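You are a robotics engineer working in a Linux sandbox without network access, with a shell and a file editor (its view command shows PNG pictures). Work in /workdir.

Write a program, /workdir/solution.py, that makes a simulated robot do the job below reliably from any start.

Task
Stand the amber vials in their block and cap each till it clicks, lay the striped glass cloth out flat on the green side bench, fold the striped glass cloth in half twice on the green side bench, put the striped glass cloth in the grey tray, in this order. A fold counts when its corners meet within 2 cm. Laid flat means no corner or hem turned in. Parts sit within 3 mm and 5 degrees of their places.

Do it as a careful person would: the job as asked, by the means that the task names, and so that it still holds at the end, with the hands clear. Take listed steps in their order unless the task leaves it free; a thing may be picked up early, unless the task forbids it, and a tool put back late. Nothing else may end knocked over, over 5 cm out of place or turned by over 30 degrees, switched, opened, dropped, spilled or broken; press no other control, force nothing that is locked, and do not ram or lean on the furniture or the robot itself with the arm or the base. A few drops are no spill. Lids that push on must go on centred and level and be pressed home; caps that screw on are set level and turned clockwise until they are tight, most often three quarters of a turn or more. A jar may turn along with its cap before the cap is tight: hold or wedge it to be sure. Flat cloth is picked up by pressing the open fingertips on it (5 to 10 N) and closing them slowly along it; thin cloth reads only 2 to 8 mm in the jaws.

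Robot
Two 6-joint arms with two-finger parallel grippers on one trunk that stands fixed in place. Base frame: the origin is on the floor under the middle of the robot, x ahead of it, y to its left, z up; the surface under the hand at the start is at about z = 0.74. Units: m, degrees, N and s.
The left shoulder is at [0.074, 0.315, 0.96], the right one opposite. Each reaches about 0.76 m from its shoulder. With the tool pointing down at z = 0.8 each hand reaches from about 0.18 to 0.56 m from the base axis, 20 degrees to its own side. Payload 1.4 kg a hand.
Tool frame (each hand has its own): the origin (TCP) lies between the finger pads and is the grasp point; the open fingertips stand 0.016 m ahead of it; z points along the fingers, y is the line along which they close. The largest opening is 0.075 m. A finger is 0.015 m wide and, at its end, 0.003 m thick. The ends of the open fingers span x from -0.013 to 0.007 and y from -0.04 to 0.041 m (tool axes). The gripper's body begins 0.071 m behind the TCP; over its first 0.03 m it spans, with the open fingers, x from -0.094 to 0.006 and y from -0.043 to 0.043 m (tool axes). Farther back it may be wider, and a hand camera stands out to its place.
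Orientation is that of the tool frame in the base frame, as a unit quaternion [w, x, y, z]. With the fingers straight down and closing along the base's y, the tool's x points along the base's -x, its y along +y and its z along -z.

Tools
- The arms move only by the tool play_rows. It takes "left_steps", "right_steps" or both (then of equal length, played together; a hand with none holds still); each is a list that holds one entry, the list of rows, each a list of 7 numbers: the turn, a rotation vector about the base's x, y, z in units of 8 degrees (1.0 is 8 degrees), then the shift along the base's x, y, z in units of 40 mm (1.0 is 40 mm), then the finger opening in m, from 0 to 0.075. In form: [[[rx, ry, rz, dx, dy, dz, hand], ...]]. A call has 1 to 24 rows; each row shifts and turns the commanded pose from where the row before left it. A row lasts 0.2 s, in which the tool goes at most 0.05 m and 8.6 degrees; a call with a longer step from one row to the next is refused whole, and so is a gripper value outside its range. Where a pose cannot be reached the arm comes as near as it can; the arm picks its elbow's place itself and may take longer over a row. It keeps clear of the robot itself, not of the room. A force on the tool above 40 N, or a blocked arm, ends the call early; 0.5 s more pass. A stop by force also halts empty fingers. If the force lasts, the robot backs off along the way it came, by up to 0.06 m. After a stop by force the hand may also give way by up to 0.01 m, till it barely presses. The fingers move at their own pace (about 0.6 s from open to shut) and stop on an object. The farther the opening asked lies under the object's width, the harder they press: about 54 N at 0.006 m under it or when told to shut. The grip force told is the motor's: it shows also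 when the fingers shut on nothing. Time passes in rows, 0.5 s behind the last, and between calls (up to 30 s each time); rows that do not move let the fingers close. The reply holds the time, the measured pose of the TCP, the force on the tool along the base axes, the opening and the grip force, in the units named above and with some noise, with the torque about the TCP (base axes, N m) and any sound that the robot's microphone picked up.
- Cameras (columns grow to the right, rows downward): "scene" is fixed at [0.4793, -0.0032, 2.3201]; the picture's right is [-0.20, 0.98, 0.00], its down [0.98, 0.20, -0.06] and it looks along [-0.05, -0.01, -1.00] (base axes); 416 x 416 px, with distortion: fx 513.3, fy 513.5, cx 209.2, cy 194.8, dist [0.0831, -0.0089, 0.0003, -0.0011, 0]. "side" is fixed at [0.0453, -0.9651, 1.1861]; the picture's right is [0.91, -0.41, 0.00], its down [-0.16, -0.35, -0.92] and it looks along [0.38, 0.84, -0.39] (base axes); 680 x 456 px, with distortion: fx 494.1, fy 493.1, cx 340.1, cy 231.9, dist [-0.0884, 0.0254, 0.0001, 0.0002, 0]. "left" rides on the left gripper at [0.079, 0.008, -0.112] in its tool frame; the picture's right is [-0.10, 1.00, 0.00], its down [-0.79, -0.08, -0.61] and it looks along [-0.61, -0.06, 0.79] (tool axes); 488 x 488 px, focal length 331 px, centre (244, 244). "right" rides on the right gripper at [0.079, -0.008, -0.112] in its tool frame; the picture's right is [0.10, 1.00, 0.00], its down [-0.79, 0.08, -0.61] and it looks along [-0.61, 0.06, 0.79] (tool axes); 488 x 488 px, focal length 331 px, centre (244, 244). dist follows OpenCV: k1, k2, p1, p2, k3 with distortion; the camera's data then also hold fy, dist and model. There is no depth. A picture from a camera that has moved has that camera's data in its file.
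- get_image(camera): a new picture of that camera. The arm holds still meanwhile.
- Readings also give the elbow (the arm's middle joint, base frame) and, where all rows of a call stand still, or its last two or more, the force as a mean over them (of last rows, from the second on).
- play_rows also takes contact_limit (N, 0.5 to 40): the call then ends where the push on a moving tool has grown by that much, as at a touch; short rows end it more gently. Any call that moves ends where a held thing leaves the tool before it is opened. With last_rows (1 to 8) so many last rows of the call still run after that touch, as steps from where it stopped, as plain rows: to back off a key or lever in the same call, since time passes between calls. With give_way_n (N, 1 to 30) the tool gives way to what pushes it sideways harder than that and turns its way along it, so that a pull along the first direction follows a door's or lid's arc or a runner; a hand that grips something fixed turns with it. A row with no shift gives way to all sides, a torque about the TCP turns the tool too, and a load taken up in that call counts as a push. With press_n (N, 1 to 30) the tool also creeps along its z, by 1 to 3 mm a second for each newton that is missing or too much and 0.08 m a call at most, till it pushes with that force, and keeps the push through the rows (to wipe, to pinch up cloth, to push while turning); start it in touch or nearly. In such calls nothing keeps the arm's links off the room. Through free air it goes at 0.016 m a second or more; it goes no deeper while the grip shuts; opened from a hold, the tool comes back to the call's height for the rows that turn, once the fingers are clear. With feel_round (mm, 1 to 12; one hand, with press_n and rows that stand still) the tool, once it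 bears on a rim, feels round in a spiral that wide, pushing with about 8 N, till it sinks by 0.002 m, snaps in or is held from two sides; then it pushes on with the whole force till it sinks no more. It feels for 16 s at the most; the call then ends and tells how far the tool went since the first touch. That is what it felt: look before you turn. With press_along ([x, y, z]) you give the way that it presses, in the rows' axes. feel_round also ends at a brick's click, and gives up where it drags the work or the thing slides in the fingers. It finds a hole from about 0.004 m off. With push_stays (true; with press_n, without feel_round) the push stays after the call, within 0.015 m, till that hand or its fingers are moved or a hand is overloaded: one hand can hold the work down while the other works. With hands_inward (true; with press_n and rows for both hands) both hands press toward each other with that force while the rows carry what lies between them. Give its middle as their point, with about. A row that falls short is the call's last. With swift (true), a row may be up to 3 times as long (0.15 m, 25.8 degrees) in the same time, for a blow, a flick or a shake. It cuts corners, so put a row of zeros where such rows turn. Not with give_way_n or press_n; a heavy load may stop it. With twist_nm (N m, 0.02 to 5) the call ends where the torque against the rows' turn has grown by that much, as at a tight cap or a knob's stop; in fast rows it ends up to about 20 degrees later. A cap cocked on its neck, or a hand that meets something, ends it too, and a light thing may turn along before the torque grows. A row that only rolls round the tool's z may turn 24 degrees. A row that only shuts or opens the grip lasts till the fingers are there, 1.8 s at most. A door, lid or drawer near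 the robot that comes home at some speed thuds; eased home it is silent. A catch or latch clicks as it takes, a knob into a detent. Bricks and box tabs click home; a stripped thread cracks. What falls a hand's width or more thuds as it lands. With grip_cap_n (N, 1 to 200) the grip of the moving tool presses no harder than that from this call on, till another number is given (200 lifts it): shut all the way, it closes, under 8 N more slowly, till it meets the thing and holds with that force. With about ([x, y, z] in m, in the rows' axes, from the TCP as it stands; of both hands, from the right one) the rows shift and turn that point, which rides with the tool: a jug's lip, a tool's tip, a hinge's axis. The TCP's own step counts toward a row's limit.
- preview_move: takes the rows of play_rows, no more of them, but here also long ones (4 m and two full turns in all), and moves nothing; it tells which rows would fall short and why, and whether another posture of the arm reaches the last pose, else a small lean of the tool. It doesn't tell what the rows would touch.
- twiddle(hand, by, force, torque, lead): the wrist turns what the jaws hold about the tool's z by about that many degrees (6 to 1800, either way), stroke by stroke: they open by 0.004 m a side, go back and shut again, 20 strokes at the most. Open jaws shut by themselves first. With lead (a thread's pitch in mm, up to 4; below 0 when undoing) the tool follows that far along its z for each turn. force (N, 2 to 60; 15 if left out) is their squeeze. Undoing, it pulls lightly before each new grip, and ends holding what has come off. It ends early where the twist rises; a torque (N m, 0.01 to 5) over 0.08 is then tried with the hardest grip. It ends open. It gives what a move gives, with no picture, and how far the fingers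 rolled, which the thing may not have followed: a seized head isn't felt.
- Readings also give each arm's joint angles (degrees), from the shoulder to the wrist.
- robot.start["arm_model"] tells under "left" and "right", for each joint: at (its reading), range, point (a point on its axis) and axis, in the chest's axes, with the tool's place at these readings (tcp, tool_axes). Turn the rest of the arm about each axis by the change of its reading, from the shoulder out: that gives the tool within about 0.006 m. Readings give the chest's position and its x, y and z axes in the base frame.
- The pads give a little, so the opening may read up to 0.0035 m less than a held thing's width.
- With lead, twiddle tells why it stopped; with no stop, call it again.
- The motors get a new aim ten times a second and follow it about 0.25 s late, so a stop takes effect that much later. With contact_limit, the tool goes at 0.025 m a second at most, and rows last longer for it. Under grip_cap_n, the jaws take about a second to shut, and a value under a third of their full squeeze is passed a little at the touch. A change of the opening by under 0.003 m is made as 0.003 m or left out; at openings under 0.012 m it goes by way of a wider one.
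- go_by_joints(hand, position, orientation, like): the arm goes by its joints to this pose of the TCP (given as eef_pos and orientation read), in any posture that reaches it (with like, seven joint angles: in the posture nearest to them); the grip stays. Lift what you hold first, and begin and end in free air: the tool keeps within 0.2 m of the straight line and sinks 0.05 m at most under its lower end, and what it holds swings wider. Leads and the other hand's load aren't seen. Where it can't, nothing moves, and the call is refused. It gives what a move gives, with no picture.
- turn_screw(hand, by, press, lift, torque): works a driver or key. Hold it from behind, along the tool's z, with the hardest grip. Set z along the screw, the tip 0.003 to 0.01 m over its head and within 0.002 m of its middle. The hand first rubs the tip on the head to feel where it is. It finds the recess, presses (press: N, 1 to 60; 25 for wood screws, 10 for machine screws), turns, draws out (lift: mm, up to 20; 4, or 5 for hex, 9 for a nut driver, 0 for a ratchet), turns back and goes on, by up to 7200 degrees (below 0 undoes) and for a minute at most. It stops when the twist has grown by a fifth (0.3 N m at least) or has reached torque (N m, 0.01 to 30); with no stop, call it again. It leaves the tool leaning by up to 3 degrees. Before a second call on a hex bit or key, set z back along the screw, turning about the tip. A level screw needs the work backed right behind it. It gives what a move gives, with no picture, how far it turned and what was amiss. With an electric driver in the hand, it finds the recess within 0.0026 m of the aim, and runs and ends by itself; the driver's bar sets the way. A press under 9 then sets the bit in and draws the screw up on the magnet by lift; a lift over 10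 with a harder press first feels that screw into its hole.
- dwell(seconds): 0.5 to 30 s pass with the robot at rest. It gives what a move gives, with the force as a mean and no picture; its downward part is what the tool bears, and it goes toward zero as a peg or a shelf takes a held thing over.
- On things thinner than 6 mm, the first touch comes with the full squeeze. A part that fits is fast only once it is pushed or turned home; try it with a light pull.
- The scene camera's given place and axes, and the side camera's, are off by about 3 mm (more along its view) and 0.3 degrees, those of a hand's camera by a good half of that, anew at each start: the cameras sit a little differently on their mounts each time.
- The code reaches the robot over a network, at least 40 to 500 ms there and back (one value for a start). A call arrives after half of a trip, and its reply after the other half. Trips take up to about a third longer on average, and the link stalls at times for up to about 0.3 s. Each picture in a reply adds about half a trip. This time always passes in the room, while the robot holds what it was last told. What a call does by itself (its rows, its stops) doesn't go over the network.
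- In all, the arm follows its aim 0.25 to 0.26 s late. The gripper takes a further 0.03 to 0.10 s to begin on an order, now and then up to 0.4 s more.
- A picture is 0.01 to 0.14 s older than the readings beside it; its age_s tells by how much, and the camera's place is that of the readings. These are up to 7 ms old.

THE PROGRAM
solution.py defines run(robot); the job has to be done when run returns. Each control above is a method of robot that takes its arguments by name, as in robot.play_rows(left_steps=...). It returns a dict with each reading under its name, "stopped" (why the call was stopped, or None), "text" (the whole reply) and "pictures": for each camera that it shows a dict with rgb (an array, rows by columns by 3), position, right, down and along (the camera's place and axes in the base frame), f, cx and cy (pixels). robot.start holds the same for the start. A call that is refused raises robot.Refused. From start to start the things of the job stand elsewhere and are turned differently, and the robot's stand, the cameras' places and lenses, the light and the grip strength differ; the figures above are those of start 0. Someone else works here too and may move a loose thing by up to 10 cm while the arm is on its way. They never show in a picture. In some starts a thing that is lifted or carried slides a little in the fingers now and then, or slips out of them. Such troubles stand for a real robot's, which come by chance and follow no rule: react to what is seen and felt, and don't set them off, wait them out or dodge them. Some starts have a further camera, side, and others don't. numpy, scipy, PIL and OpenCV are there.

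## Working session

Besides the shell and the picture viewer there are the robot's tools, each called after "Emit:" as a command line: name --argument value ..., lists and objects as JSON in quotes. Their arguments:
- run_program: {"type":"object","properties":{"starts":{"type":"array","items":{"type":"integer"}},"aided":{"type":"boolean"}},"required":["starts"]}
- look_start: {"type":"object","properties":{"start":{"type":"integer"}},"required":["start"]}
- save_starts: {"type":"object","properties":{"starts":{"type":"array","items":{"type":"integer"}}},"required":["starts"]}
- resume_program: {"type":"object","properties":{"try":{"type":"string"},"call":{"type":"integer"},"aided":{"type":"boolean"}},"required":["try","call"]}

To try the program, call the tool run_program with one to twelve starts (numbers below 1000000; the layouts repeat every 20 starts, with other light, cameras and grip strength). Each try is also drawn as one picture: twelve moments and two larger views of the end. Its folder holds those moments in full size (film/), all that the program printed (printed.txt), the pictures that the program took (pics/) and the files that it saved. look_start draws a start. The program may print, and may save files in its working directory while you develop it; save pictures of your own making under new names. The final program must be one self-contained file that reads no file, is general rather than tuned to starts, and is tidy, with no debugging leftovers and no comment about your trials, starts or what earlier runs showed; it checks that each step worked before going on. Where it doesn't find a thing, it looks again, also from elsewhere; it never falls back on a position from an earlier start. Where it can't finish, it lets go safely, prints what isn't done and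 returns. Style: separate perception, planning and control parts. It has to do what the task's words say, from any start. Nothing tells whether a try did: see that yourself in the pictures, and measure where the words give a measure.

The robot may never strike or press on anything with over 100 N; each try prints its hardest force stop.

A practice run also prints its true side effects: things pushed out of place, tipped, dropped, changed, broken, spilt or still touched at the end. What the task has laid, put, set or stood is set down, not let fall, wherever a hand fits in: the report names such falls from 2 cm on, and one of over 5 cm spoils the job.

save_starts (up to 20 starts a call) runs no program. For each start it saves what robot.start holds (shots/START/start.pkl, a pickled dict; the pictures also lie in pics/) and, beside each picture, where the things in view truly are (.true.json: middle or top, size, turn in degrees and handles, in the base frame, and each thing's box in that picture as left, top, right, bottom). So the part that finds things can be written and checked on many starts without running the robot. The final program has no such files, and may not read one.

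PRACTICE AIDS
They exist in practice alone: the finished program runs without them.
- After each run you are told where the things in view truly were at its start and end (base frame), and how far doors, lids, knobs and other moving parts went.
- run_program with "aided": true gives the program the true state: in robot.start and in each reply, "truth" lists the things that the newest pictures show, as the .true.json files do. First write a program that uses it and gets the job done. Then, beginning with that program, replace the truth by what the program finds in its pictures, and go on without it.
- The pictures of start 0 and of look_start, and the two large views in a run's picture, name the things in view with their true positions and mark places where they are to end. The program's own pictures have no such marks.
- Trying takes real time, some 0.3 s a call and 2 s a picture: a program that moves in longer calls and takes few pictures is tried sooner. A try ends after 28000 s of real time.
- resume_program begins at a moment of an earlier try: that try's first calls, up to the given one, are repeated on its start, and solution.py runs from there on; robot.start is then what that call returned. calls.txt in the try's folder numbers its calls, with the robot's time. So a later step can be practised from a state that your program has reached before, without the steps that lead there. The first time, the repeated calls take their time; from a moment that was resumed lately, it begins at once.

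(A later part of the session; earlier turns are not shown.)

```bash
cd /workdir; cat src/d_ucloth.py; cat src/b_ucloth.py
```

```text
class Fingertips:
    """Pinches cloth, carries it and lets it go."""

    def __init__(self, arms):
        self.arms, self.angles = arms, {hand: np.zeros(3) for hand in HANDS}

    def place(self, hand):
        p, R = self.arms.goal[hand]
        return vec(*(p + R @ TIP), *self.angles[hand])

    def tip(self, hand):
        p, R = self.arms.pose(hand)
        return p + R @ TIP

    def apart(self):
        return norm(self.tip("left") - self.tip("right"))

    def holds(self, hand):
        return self.arms.jaws[hand] == 0 and self.arms.opening(hand) > 0.0002

    def through(self, stations, speed):
        stopped = self.arms.through(stations, speed=speed)
        if stopped:
            raise Trouble("the hands were stopped: " + stopped)

    def go(self, poses, jaws=OPEN):
        """Takes empty hands to {hand: pose}, well above all that is on the bench."""
        arms, height = self.arms, BENCH_Z + 0.12

        def high(hand, pose):
            return pose if pose[0][2] > height - 0.01 else moved(arms.model[hand], pose, (height - pose[0][2]) * UP)

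        stations = [{h: high(h, arms.goal[h]) for h in poses if arms.goal[h][0][2] <= height - 0.01},
                    {h: (*high(h, pose), jaws) for h, pose in poses.items()},
                    {h: pose for h, pose in poses.items() if pose[0][2] <= height - 0.01}]
        self.through([station for station in stations if station], 0.22)

    def park(self, *hands):
        self.go({hand: lookout(self.arms.model[hand], 45, 45) for hand in hands})

    def carry(self, *stops, speed=0.15):
        """Moves hands that hold the cloth through stops, each {hand: place}."""
        arms, hands = self.arms, list(stops[0])
        places = {h: np.array([self.place(h)] + [stop[h] for stop in stops]) for h in hands}
        steps = [np.diff(places[h], axis=0) for h in hands]
        seconds = np.max([np.maximum(np.linalg.norm(s[:, :3], axis=1) / speed, np.linalg.norm(s[:, 3:], axis=1) / 35)
                          for s in steps], axis=0)
        counts = np.maximum(np.ceil(seconds / ROW_TIME), 1).astype(int)
        poses = {h: plan_carry(arms.model[h], arms.goal[h], places[h], counts) for h in hands}
        if any(track is None for track in poses.values()):
            note(places)
            raise Trouble("a place is out of reach")
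        self.angles.update({h: places[h][-1, 3:] for h in hands})
        stopped = arms.follow({h: [(p, R, 0.0) for p, R in poses[h]] for h in hands})
        if stopped:
            raise Trouble("the hands were stopped: " + stopped)
        if not all(map(self.holds, hands)):
            raise Trouble("the cloth slipped out of the fingers")

    def over(self, places, height):
        """The poses at this height over {hand: place}."""
        poses = {h: exact_pose(place) for h, place in places.items()}
        return {h: (p + height * UP, R) if height < 0.021 else moved(self.arms.model[h], (p, R), height * UP)
                for h, (p, R) in poses.items()}

    def hover(self, places, wide):
        """Brings the open fingertips close over {hand: place}."""
        self.go(self.over(places, 0.05), wide)
        self.through([self.over(places, 0.015)], 0.1)
        self.arms.settle(*places, within=0.002)

    def rub(self, places, first, last, newtons, sweep=0 * UP):
        """Presses the fingertips down, slowly changes their opening, and lifts them a little.

        Two hands meanwhile move along the line between them, so that they neither pull nor push the cloth there."""
        arms, drift = self.arms, dict.fromkeys(places, sweep)
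        for hand in places if len(places) > 1 else ():
            way = unit((places[other(hand)] - places[hand])[:3])
            drift[hand] = (first - last) / 2 * abs(direction(places[hand][3] + 90) @ way) * way
        done = 0.0
        for _ in range(3):
            poses = self.over({h: shifted(place, done * drift[h]) for h, place in places.items()}, -0.001)
            stopped = arms.through([{h: (*pose, first + done * (last - first)) for h, pose in poses.items()}], speed=0.04)
            stopped = stopped or arms.push({h: -newtons * UP for h in places}, rows=2)
            note("  pressed", *[(h[0], np.round((self.tip(h) - places[h][:3]) * 1e3), np.round(places[h][3:5]), float(arms.force(h)[2])) for h in places])
            parts = np.r_[np.linspace(done, 1, int((1 - done) * max(abs(last - first), norm(sweep)) / 0.007) + 2)[1:], 1, 1, 1, 1]
            stopped = stopped or arms.send({h: [(arms.told[h][0] + (s - done) * drift[h], arms.told[h][1], first + s * (last - first))
                                                for s in parts] for h in places})
            if not stopped or "held thing" not in stopped:
                break
            done = max(np.clip((arms.opening(h) - first) / (last - first), 0, 1) for h in places)
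            done = 1.0 if done > 0.75 else done
        if stopped:
            arms.hold(dict.fromkeys(places, last), rows=4)
        self.through([self.over({h: shifted(place, drift[h]) for h, place in places.items()}, 0.02)], 0.06)
        self.angles.update({h: place[3:] for h, place in places.items()})

    def pinch(self, places, wide, newtons=8.0, sweep=0 * UP):
        if any(place is None for place in places.values()):
            raise Trouble("the cloth is out of reach")
        mark_places(places)
        self.hover(places, wide)
        self.rub(places, wide, 0.0, newtons, sweep)
        note("  lifted", *[(h[0], self.arms.opening(h)) for h in places])
        if not all(map(self.holds, places)):
            raise Trouble("the fingers did not catch the cloth")

    def stroke(self, hand, stroke, height, newtons, rows=3, closure=0.0):
        """Skims outward at this height and presses the fingertips down at the end."""
        arms, place = self.arms, {hand: stroke.place}
        before = {hand: shifted(stroke.place, -stroke.RUN_UP * stroke.way)}
        mark_places(place)
        self.hover(before, stroke.WIDE)
        self.through([self.over(before, height)], 0.04)
        arms.settle(hand, within=0.0015)
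        low = self.tip(hand)[2]
        self.through([self.over(place, height)], 0.04)
        high = self.tip(hand)[2]
        self.through([self.over(place, 0.0)], 0.04)
        arms.push({hand: -newtons * UP}, rows=2)
        note("  skim %.1f %.1f" % (1e3 * (low - BENCH_Z), 1e3 * (high - BENCH_Z)), np.round((self.tip(hand) - stroke.place[:3]) * 1e3), np.round(stroke.place[3:5]))
        openings = [stroke.WIDE - share * closure for share in (0.5, *[1] * rows, 0.5, 0, 0)]
        arms.send({hand: [(*arms.told[hand], opening) for opening in openings]})
        self.through([self.over(place, 0.02)], 0.06)

    def skim(self, hand, first, last):
        """Moves the open fingertips from one place to another, just over the cloth."""
        self.hover({hand: first}, OPEN)
        self.through([self.over({hand: first}, 0.0)], 0.04)
        self.arms.settle(hand, within=0.0015)
        note("  skim", np.round((self.tip(hand) - first[:3]) * 1e3))
        self.through([self.over({hand: last}, 0.0)], 0.06)
        note("  skim", np.round((self.tip(hand) - last[:3]) * 1e3))
        self.through([self.over({hand: last}, 0.05)], 0.1)

    def scoop(self, hand, scoop):
        """Slides one fingertip along the bench under a crease, and shuts the other on it."""
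        arms, place, wide = self.arms, scoop.place, scoop.WIDE
        if place is None:
            raise Trouble("the cloth is out of reach")
        before = {hand: shifted(place, -scoop.RUN_UP * scoop.inward)}
        self.hover(before, wide)
        self.through([self.over(before, 0.001)], 0.04)
        arms.push({hand: -3 * UP}, rows=2)
        p, R = arms.told[hand]
        track = [(p + s * scoop.RUN_UP * scoop.inward, R, wide) for s in (0.25, 0.5, 0.75, 1, 1)]
        track += [(track[-1][0] - s * scoop.half + max(2 * s - 1, 0) * 0.005 * scoop.inward, R, (1 - s) * wide) for s in (0.15, 0.3, 0.45, 0.6, 0.8, 1, 1, 1, 1)]
        if arms.send({hand: track}):
            arms.hold({hand: 0.0}, rows=4)
        self.through([self.over({hand: shifted(place, -scoop.half)}, 0.02)], 0.06)
        self.angles[hand] = place[3:]
        note("  lifted", arms.opening(hand))
        if not self.holds(hand):
            raise Trouble("the fingers did not catch the cloth")

    def smooth_out(self, hands, wide):
        """Lets go of cloth that is held just over the bench, and draws out the pleat that the pinch made."""
        places = {h: bench_place(self.arms.model[h], at_height(self.place(h), BENCH_Z), *self.angles[h][:2]) for h in hands}
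        if any(place is None for place in places.values()):
            return self.release(*hands)
        self.through([self.over(places, 0.008)], 0.06)
        self.rub(places, 0.0, wide, 5.0)

    def part(self):
        """Moves each hand out to its own side, away from the other."""
        for hand in HANDS:
            p, R = self.arms.told[hand]
            self.arms.send({hand: [(p + 0.045 * SIDE[hand] * LEFT + 0.01 * UP, R, self.arms.jaws[hand])]})
            self.arms.relax(hand)

    def comb_out(self, hand, way):
        """Lets go by raising the upper finger and draws the fingers out low, so that the cloth's edge falls that way."""
        arms, (p, R), wide = self.arms, self.arms.goal[hand], 0.016
        p = p + 0.006 * np.sign(R[2, 1]) * R[:, 1]
        arms.move(hand, p, R, wide, speed=0.05)
        arms.move(hand, p + 0.045 * way, R, wide, speed=0.06)
        arms.move(hand, *moved(arms.model[hand], (p + 0.045 * way, R), 0.04 * UP), speed=0.1)

    def release(self, *hands):
        """Opens the fingers and draws them back."""
        arms = self.arms
        arms.send({h: [(*arms.told[h], opening) for opening in (0.008, 0.016, 0.025)] for h in hands})
        arms.through([{h: moved(arms.model[h], arms.goal[h], 0.02 * UP - 0.035 * arms.goal[h][1][:, 2]) for h in hands}], speed=0.1)


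# =====================================================================================================
# Perception: the cloth
# =====================================================================================================

CLOTH_LENGTH, CLOTH_WIDTH, STRIPE_WIDTH, STRIPE_PITCH = 0.474, 0.336, 0.009, 0.056
VIAL_TOP = BLOCK_TOP + 0.04


def heap_posts(views, survey):
    """The crumpled cloth as posts: the largest patch where no picture shows the bare bench or a landmark."""
    near, y = survey.bench.pose[0], survey.block.pose[1]
    plan = Plan((near + 0.01, y - 0.7), (near + BENCH_DEPTH - 0.01, y + 0.1), 0.008)
    levels = np.array([greenness(view, plan.pixels(view, BENCH_Z + 0.004)) for view in views])
    mask = np.any(levels < 0.4, axis=0) & ~np.any(levels > 0.6, axis=0)
    mask &= ~survey.block.covers(plan.xy, BLOCK_SIZE, 0.015) & ~survey.tray.covers(plan.xy, TRAY_SIZE, 0.02)
    depth = ndimage.distance_transform_edt(largest(ndimage.binary_opening(mask, iterations=2))) * plan.cell
    return [(*plan.xy[i, j], 0.004, BENCH_Z + min(1.2 * depth[i, j], 0.07)) for i, j in np.argwhere(depth > 0)
            if depth[i, j] < 0.02 or i % 2 == j % 2 == 0]


def shows_cloth(view, in_tray):
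    """Per pixel, 1 on the cloth and 0 on the green bench and on dark things; the tray differs by its cool colour."""
    levels = [1 - view.green / view.bench_green, view.light - view.bench_light + 1.7]
    return np.clip(np.min(levels + [(view.red + view.amber + 0.05) / 0.1] * in_tray, axis=0), 0, 1)


def prism(points, top):
    return np.array([at_height(point, z) for point in points for z in (BENCH_Z, top)])


def hide_vials(view, block):
    for centre in block.placed(hole_centres()):
        view.hide(prism(circle(CAP.radius, 8)[0] + centre, VIAL_TOP), 2)


def without_landmarks(view, survey, hide_tray=True):
    """The picture with the block, the vials and the tray marked as telling nothing."""
    view = copy.copy(view)
    view.clear = view.clear.copy()
    hide_vials(view, survey.block)
    view.hide(prism(survey.block.placed(rectangle(BLOCK_SIZE, 0, 1.0, 0)[0]), BLOCK_TOP), 2)
    if hide_tray:
        view.hide(prism(survey.tray.placed(rectangle(TRAY_SIZE, 0, 1.0, 0.008)[0]), TRAY_TOP), 2)
    return view


def edge_offset(view, point, inward):
    """How far inward of this point an edge of the cloth lies that runs across that way, or 0 if it does not show."""
    steps = np.arange(-0.035, 0.035, 0.0005)
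    pixels = view.project(point + 0.004 * UP + steps[:, None] * inward + np.arange(-0.07, 0.07, 0.004)[:, None, None] * np.cross(inward, UP))
    cloth, clear = sample(shows_cloth(view, False), pixels) > 0.5, sample(view.clear, pixels) > 0.99
    edges = [steps[k] for k, line in zip(cloth.argmax(axis=1), clear) if k >= 6 and line[k - 6:k + 6].all()]
    note("  edges", np.round(np.array(edges) * 1e3).astype(int).tolist())
    return np.median(edges) if len(edges) > 5 else 0.0


class ClothMap:
    """The cloth seen from above, pieced together from pictures."""

    def __init__(self, views, survey, in_tray=False):
        self.survey, self.in_tray, near = survey, in_tray, survey.bench.pose[0]
        plan = self.plan = Plan((near + 0.002, max(survey.ends[0], -0.8)), (near + BENCH_DEPTH - 0.01, min(survey.ends[1], 0.8)), 0.002)
        z, weights, layers = BENCH_Z + (0.008 if in_tray else 0.002), [], []
        for view in (without_landmarks(view, survey, not in_tray) for view in views):
            inside = cv2.distanceTransform(np.pad(view.clear, 1).astype(np.uint8), cv2.DIST_L2, 3)[1:-1, 1:-1]
            images = np.dstack([inside, shows_cloth(view, in_tray), view.red]).astype(np.float32)
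            seen = cv2.remap(images, plan.pixels(view, z).astype(np.float32), None, cv2.INTER_LINEAR)
            height, spread = view.position[2] - z, np.sum((plan.xy - view.position[:2]) ** 2, axis=-1)
            weights.append(np.clip(seen[..., 0] / 15 - 0.07, 0, 1) ** 2 * height ** 6 / (height ** 2 + spread) ** 5)
            layers.append(np.moveaxis(seen[..., 1:], -1, 0))
        weights, layers = np.array(weights), np.array(layers)
        self.known = weights.max(axis=0) > 0
        self.cover, self.red = np.sum(weights[:, None] * layers, axis=0) / np.maximum(weights.sum(axis=0), 1e-12)
        solid = ndimage.binary_dilation(ndimage.binary_erosion(self.cover > 0.5, iterations=3), iterations=10)
        labels, count = ndimage.label(ndimage.binary_opening(solid & (self.cover > 0.5)))
        striped = np.bincount(labels[self.red > 0.25], minlength=count + 2)[1:]
        self.mask = ndimage.binary_fill_holes(labels == striped.argmax() + 1) & (striped.max() > 60)
        self.cells = np.pad(plan.xy[self.mask], ((0, 0), (0, 1)), constant_values=BENCH_Z)
        self.area = len(self.cells) * plan.cell ** 2 / (CLOTH_LENGTH * CLOTH_WIDTH)
        rims = cv2.findContours(self.mask.astype(np.uint8), cv2.RETR_EXTERNAL, cv2.CHAIN_APPROX_NONE)[0]
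        self.outline = np.array([plan.point(index[::-1]) for rim in rims for index in rim[:, 0]]).reshape(-1, 3)

    def at(self, layer, points):
        return ndimage.map_coordinates(layer.astype(np.float32), self.plan.index(points).T, order=1)

    def found(self):
        return self.area > 0.03

    def unseen_rim(self):
        """The points of the outline beyond which the pictures show nothing."""
        rim, survey = self.outline, self.survey
        beside = survey.tray.covers(rim, TRAY_SIZE, 0.02) & (not self.in_tray) | survey.block.covers(rim, BLOCK_SIZE, 0.025)
        return rim[(self.at(ndimage.binary_dilation(~self.known, iterations=2), rim) > 0.5) & ~beside]

    def inward(self, point, radius=0.05):
        """The direction from a point of the outline into the cloth."""
        return unit(self.cells[np.linalg.norm(self.cells - point, axis=1) < radius].mean(axis=0) - point)

    @cached_property
    def tips(self):
        """The places where the outline turns sharply outward or touches its hull."""
        rim = self.outline
        back, on = (unit_rows(np.roll(rim, shift, axis=0) - rim) for shift in (11, -11))
        hollow = self.at(self.mask, rim + 0.008 * unit_rows(back + on)) < 0.5
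        sharpness = np.sum(back * on, axis=1) - 2 * hollow + np.linspace(0, 1e-6, len(rim))
        numbers = list(np.nonzero((sharpness > -0.7) & (sharpness == ndimage.maximum_filter1d(sharpness, 25, mode="wrap")))[0])
        for point in cv2.approxPolyDP(cv2.convexHull(rim[:, :2].astype(np.float32)), 0.008, True)[:, 0]:
            distances = np.linalg.norm(rim[:, :2] - point, axis=1)
            numbers += [distances.argmin()] * bool(distances[numbers].min(initial=1.0) > 0.03)
        return [Tip(self, number) for number in numbers]

    @cached_property
    def stripes(self):
        """The points that lie on stripes, and the stripes' bearings there."""
        slope = np.gradient(ndimage.gaussian_filter(np.clip(self.red, 0, 0.6), 1.0))
        doubled = ndimage.gaussian_filter((slope[0] + 1j * slope[1]) ** 2, 2.5)
        on = self.mask & (self.red > 0.25)
        return self.cells[on[self.mask]], np.degrees(np.angle(-doubled[on])) / 2

    def shows_hem(self, start, end, inward):
        """How much of the strip along this line has only stripes that run along it, as beside a long edge on top."""
        (points, bearings), length = self.stripes, norm(end - start)
        share, depth = (points - start) @ (end - start) / length ** 2, (points - start) @ inward
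        parallel, strip = np.abs(wrap(2 * (bearings - bearing(end - start)))) < 50, (depth > -0.015) & (depth < 0.08)
        one_stripe = STRIPE_WIDTH * 0.14 * length / self.plan.cell ** 2
        good, bad = (np.histogram(share[strip & which], 6, (0.08, 0.92))[0] / one_stripe for which in (parallel, ~parallel))
        return np.mean((good > 0.45) & (bad < np.maximum(0.35, 0.6 * good))) - 0.5 * bad.mean()

    def upper_hem_holder(self):
        """For a cloth laid doubled along a diagonal from left to right: the hand to which the upper long hem runs."""
        return "right" if self.found() and np.sin(np.radians(2 * self.stripes[1])).sum() > 0 else "left"

    def end_of_upper_hem(self, start):
        """The open corner of the upper layer whose long hem comes from this point, or None."""
        corners = [tip for tip in (self.tips if self.found() else []) if tip.is_corner() and norm(start - tip.point) > 0.33
                   and tip.long @ unit(start - tip.point) > 0.9 and np.cos(np.radians(2 * (self.stripes[1] - bearing(tip.long)))).sum() > 0]
        return max(corners, key=lambda tip: tip.match, default=None)

    def span(self, point, way, reach=0.35):
        """How far back and how far on the line through a point of the cloth stays on it."""
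        steps = np.arange(-reach, reach, 0.0005)
        cover = np.where(ndimage.binary_erosion(self.mask, iterations=2), 1, self.cover)
        return steps[np.nonzero(largest(self.at(cover, point + steps[:, None] * way) > 0.5) | (np.abs(steps) < 0.0004))[0][[0, -1]]]


class Spot:
    """A place on the cloth, the way into the cloth from there, and how well it matches a corner that lies open."""

    def __init__(self, point, inward):
        self.point, self.inward, self.match = point, inward, 0.0
        self.long = self.short = self.red_hem = None

    def is_corner(self):
        return self.match > 0.55


class Tip(Spot):
    """A place where the outline sticks out."""

    def __init__(self, seen, number):
        rim = np.roll(seen.outline, -number, axis=0)
        super().__init__(rim[0], seen.inward(rim[0]))
        legs = [part[:np.argmax(far > 0.055)][4:] for part in (rim, rim[::-1]) for far in [np.linalg.norm(part - rim[0], axis=1)]]
        if min(map(len, legs)) < 8:
            return
        middles = [leg.mean(axis=0) for leg in legs]
        ways = [unit(np.linalg.svd(leg - middle)[2][0]) for leg, middle in zip(legs, middles)]
        ways = [way * np.sign(way @ (middle - rim[0])) for way, middle in zip(ways, middles)]
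        skew = abs(np.degrees(np.arcsin(np.clip(ways[0] @ ways[1], -1, 1))))
        if skew > 35 or unit(ways[0] + ways[1]) @ self.inward < 0.5:
            return
        vertex = middles[0] + ways[0] * np.linalg.lstsq(np.column_stack([ways[0], -ways[1]]), middles[1] - middles[0], rcond=None)[0][0]
        crooked = max(np.std(np.cross(leg, way)[:, 2]) for leg, way in zip(legs, ways))
        u, v = (grid.reshape(-1, 1) for grid in np.meshgrid(np.arange(0.006, 0.056, 0.004), np.arange(0.002, 0.072, 0.002)))
        fits = []
        for long, red_hem, shift in np.ndindex(2, 2, 3):
            first = (STRIPE_PITCH - STRIPE_WIDTH / 2, STRIPE_WIDTH / 2)[red_hem] + 0.003 * (shift - 1)
            stripes = np.exp(-(((v[:, 0] - first + STRIPE_PITCH / 2) % STRIPE_PITCH - STRIPE_PITCH / 2) / 0.005) ** 2) * (red_hem | (v[:, 0] > 0.02))
            red = np.clip(seen.at(seen.red, vertex + u * ways[long] + v * ways[1 - long]), 0.1, 0.5)
            fits.append((np.corrcoef(stripes, red + 1e-9 * u[:, 0])[0, 1], long, red_hem))
        likeness, long, red_hem = max(fits)
        self.long, self.short, self.red_hem = ways[long], ways[1 - long], bool(red_hem)
        self.match = likeness - max(skew - 10, 0) / 100 - 100 * max(crooked - 0.0012, 0) - 25 * max(norm(vertex - rim[0]) - 0.005, 0)
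        if self.is_corner():
            self.inward = unit(self.long + self.short)


class Quad:
    """The cloth's outline as four corners: near left, near right, far right and far left."""

    def __init__(self, seen):
        self.seen, rim = seen, seen.outline
        points, bearings = seen.stripes
        turn = np.degrees(np.angle(np.exp(4j * np.radians(bearings)).sum())) / 4
        self.ahead, self.left = direction(turn), direction(turn + 90)
        self.stripes_across = np.mean(np.abs(wrap(2 * (bearings - turn))) > 90) > 0.5
        numbers = [int(np.argmax(rim @ direction(turn + angle))) for angle in (135, 225, 315, 45)]
        self.corners = rim[numbers]
        self.centre = self.corners.mean(axis=0)
        self.sides = np.linalg.norm(np.roll(self.corners, -1, axis=0) - self.corners, axis=1)
        self.size = np.ptp(rim @ self.ahead), np.ptp(rim @ self.left)
        self.matches = np.array([max((tip.match for tip in seen.tips if norm(tip.point - corner) < 0.015), default=0.0)
                                 for corner in self.corners])
        chords = self.corners[:, :2].astype(np.float32)
        offsets = np.array([-cv2.pointPolygonTest(chords, (float(x), float(y)), True) for x, y, _ in rim])
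        self.bulge, self.dent = offsets.max(), -offsets.min()

    def end(self, side, ahead=0.0):
        """The point of the left (1) or right (-1) end so far ahead of its middle, and the way inward from there."""
        near, far = self.corners[[0, 3] if side > 0 else [1, 2]]
        inward = unit(np.cross(near - far, UP)) * -side
        points = (near + far) / 2 + 0.03 * inward + (ahead + np.linspace(-0.02, 0.02, 5))[:, None] * unit(far - near)
        return points[2] + np.median([self.seen.span(point, inward)[0] for point in points]) * inward, inward

    def hem_middle(self, side):
        """As end, for the open cloth. The middle is found by the stripe that runs beside it, away from the red hem."""
        seen, (point, inward) = self.seen, self.end(side)
        to_red_hem = np.sign((seen.stripes[0].mean(axis=0) - self.centre) @ self.ahead) * self.ahead
        line = point + np.arange(-0.028, 0.02, 0.0005)[:, None] * to_red_hem
        red = np.mean([seen.at(seen.red, line + depth * inward) for depth in (0.014, 0.02, 0.026)], axis=0)
        return line[ndimage.gaussian_filter1d(red, 5).argmax()] + STRIPE_WIDTH / 2 * to_red_hem, inward

    def true_corner(self, number):
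        """Where this corner ought to lie, and the way out to it."""
        across, along, opposite = self.corners[[3 - number, number ^ 1, number ^ 2]]
        long, short = unit(across - opposite), unit(along - opposite)
        ideal, outward = across + along - opposite, unit(long + short)
        inside = ideal - 0.08 * outward
        rim = inside + self.seen.span(inside, outward)[1] * outward
        return (self.corners[number] if self.matches[number] > 0.7 else rim + np.clip((ideal - rim) @ outward, 0.008, 0.025) * outward), outward

    def is_open(self):
        """Whether most of the cloth lies open, its long side from left to right."""
        return self.seen.area > 0.88 and self.stripes_across

    def is_flat(self, least_match):
        short = np.abs(self.sides - np.tile((CLOTH_LENGTH, CLOTH_WIDTH), 2)) / np.tile((0.025, 0.02), 2)
        return self.seen.area > 0.94 and short.max() < 1 and self.matches.min() > least_match and self.bulge < 0.015 and self.dent < 0.02

    def is_folded(self, times):
        """Whether the outline is roughly that of the cloth folded in half so many times."""
        excess = np.array(self.size) - (CLOTH_WIDTH / 2, CLOTH_LENGTH / times)
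        return bool(self.stripes_across and -0.04 < excess.min() and excess.max() < 0.06 and self.seen.area > 0.4 / times)

    def mismatch(self, times):
        """How far the outline is from that of a fold whose corners meet; up to 1 they do."""
        seen, centre = self.seen, self.centre
        (right, left), (near, far) = seen.span(centre, self.left), seen.span(centre, self.ahead)
        depths = np.array([np.ptp(seen.span(centre + along * self.left, self.ahead)) for along in np.linspace(right + 0.02, left - 0.02, 5)])
        ends = np.array([seen.span(centre + along * self.ahead, self.left) for along in np.linspace(near + 0.02, far - 0.02, 3)])
        depth, length, least_match = ((0.166, 0.477, 0.8), (0.174, 0.237, 0.6))[times - 1]
        note("  measures", np.round(depths * 1e3), np.round(np.ptp(ends, axis=1) * 1e3), np.round((ends[2] - ends[0]) * 1e3), np.round(np.array(self.size) * 1e3), np.round(self.matches, 2), round(self.bulge * 1e3))
        return max(np.abs(depths - depth).max() / 0.008, np.abs(np.ptp(ends, axis=1) - length).max() / 0.008,
                   np.abs(ends[2] - ends[0]).max() / (0.007 * times), (np.array(self.size) - (depth, length)).max() / 0.01,
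                   (1 - self.matches[2:].min()) / (1 - least_match), self.bulge / 0.015)
```

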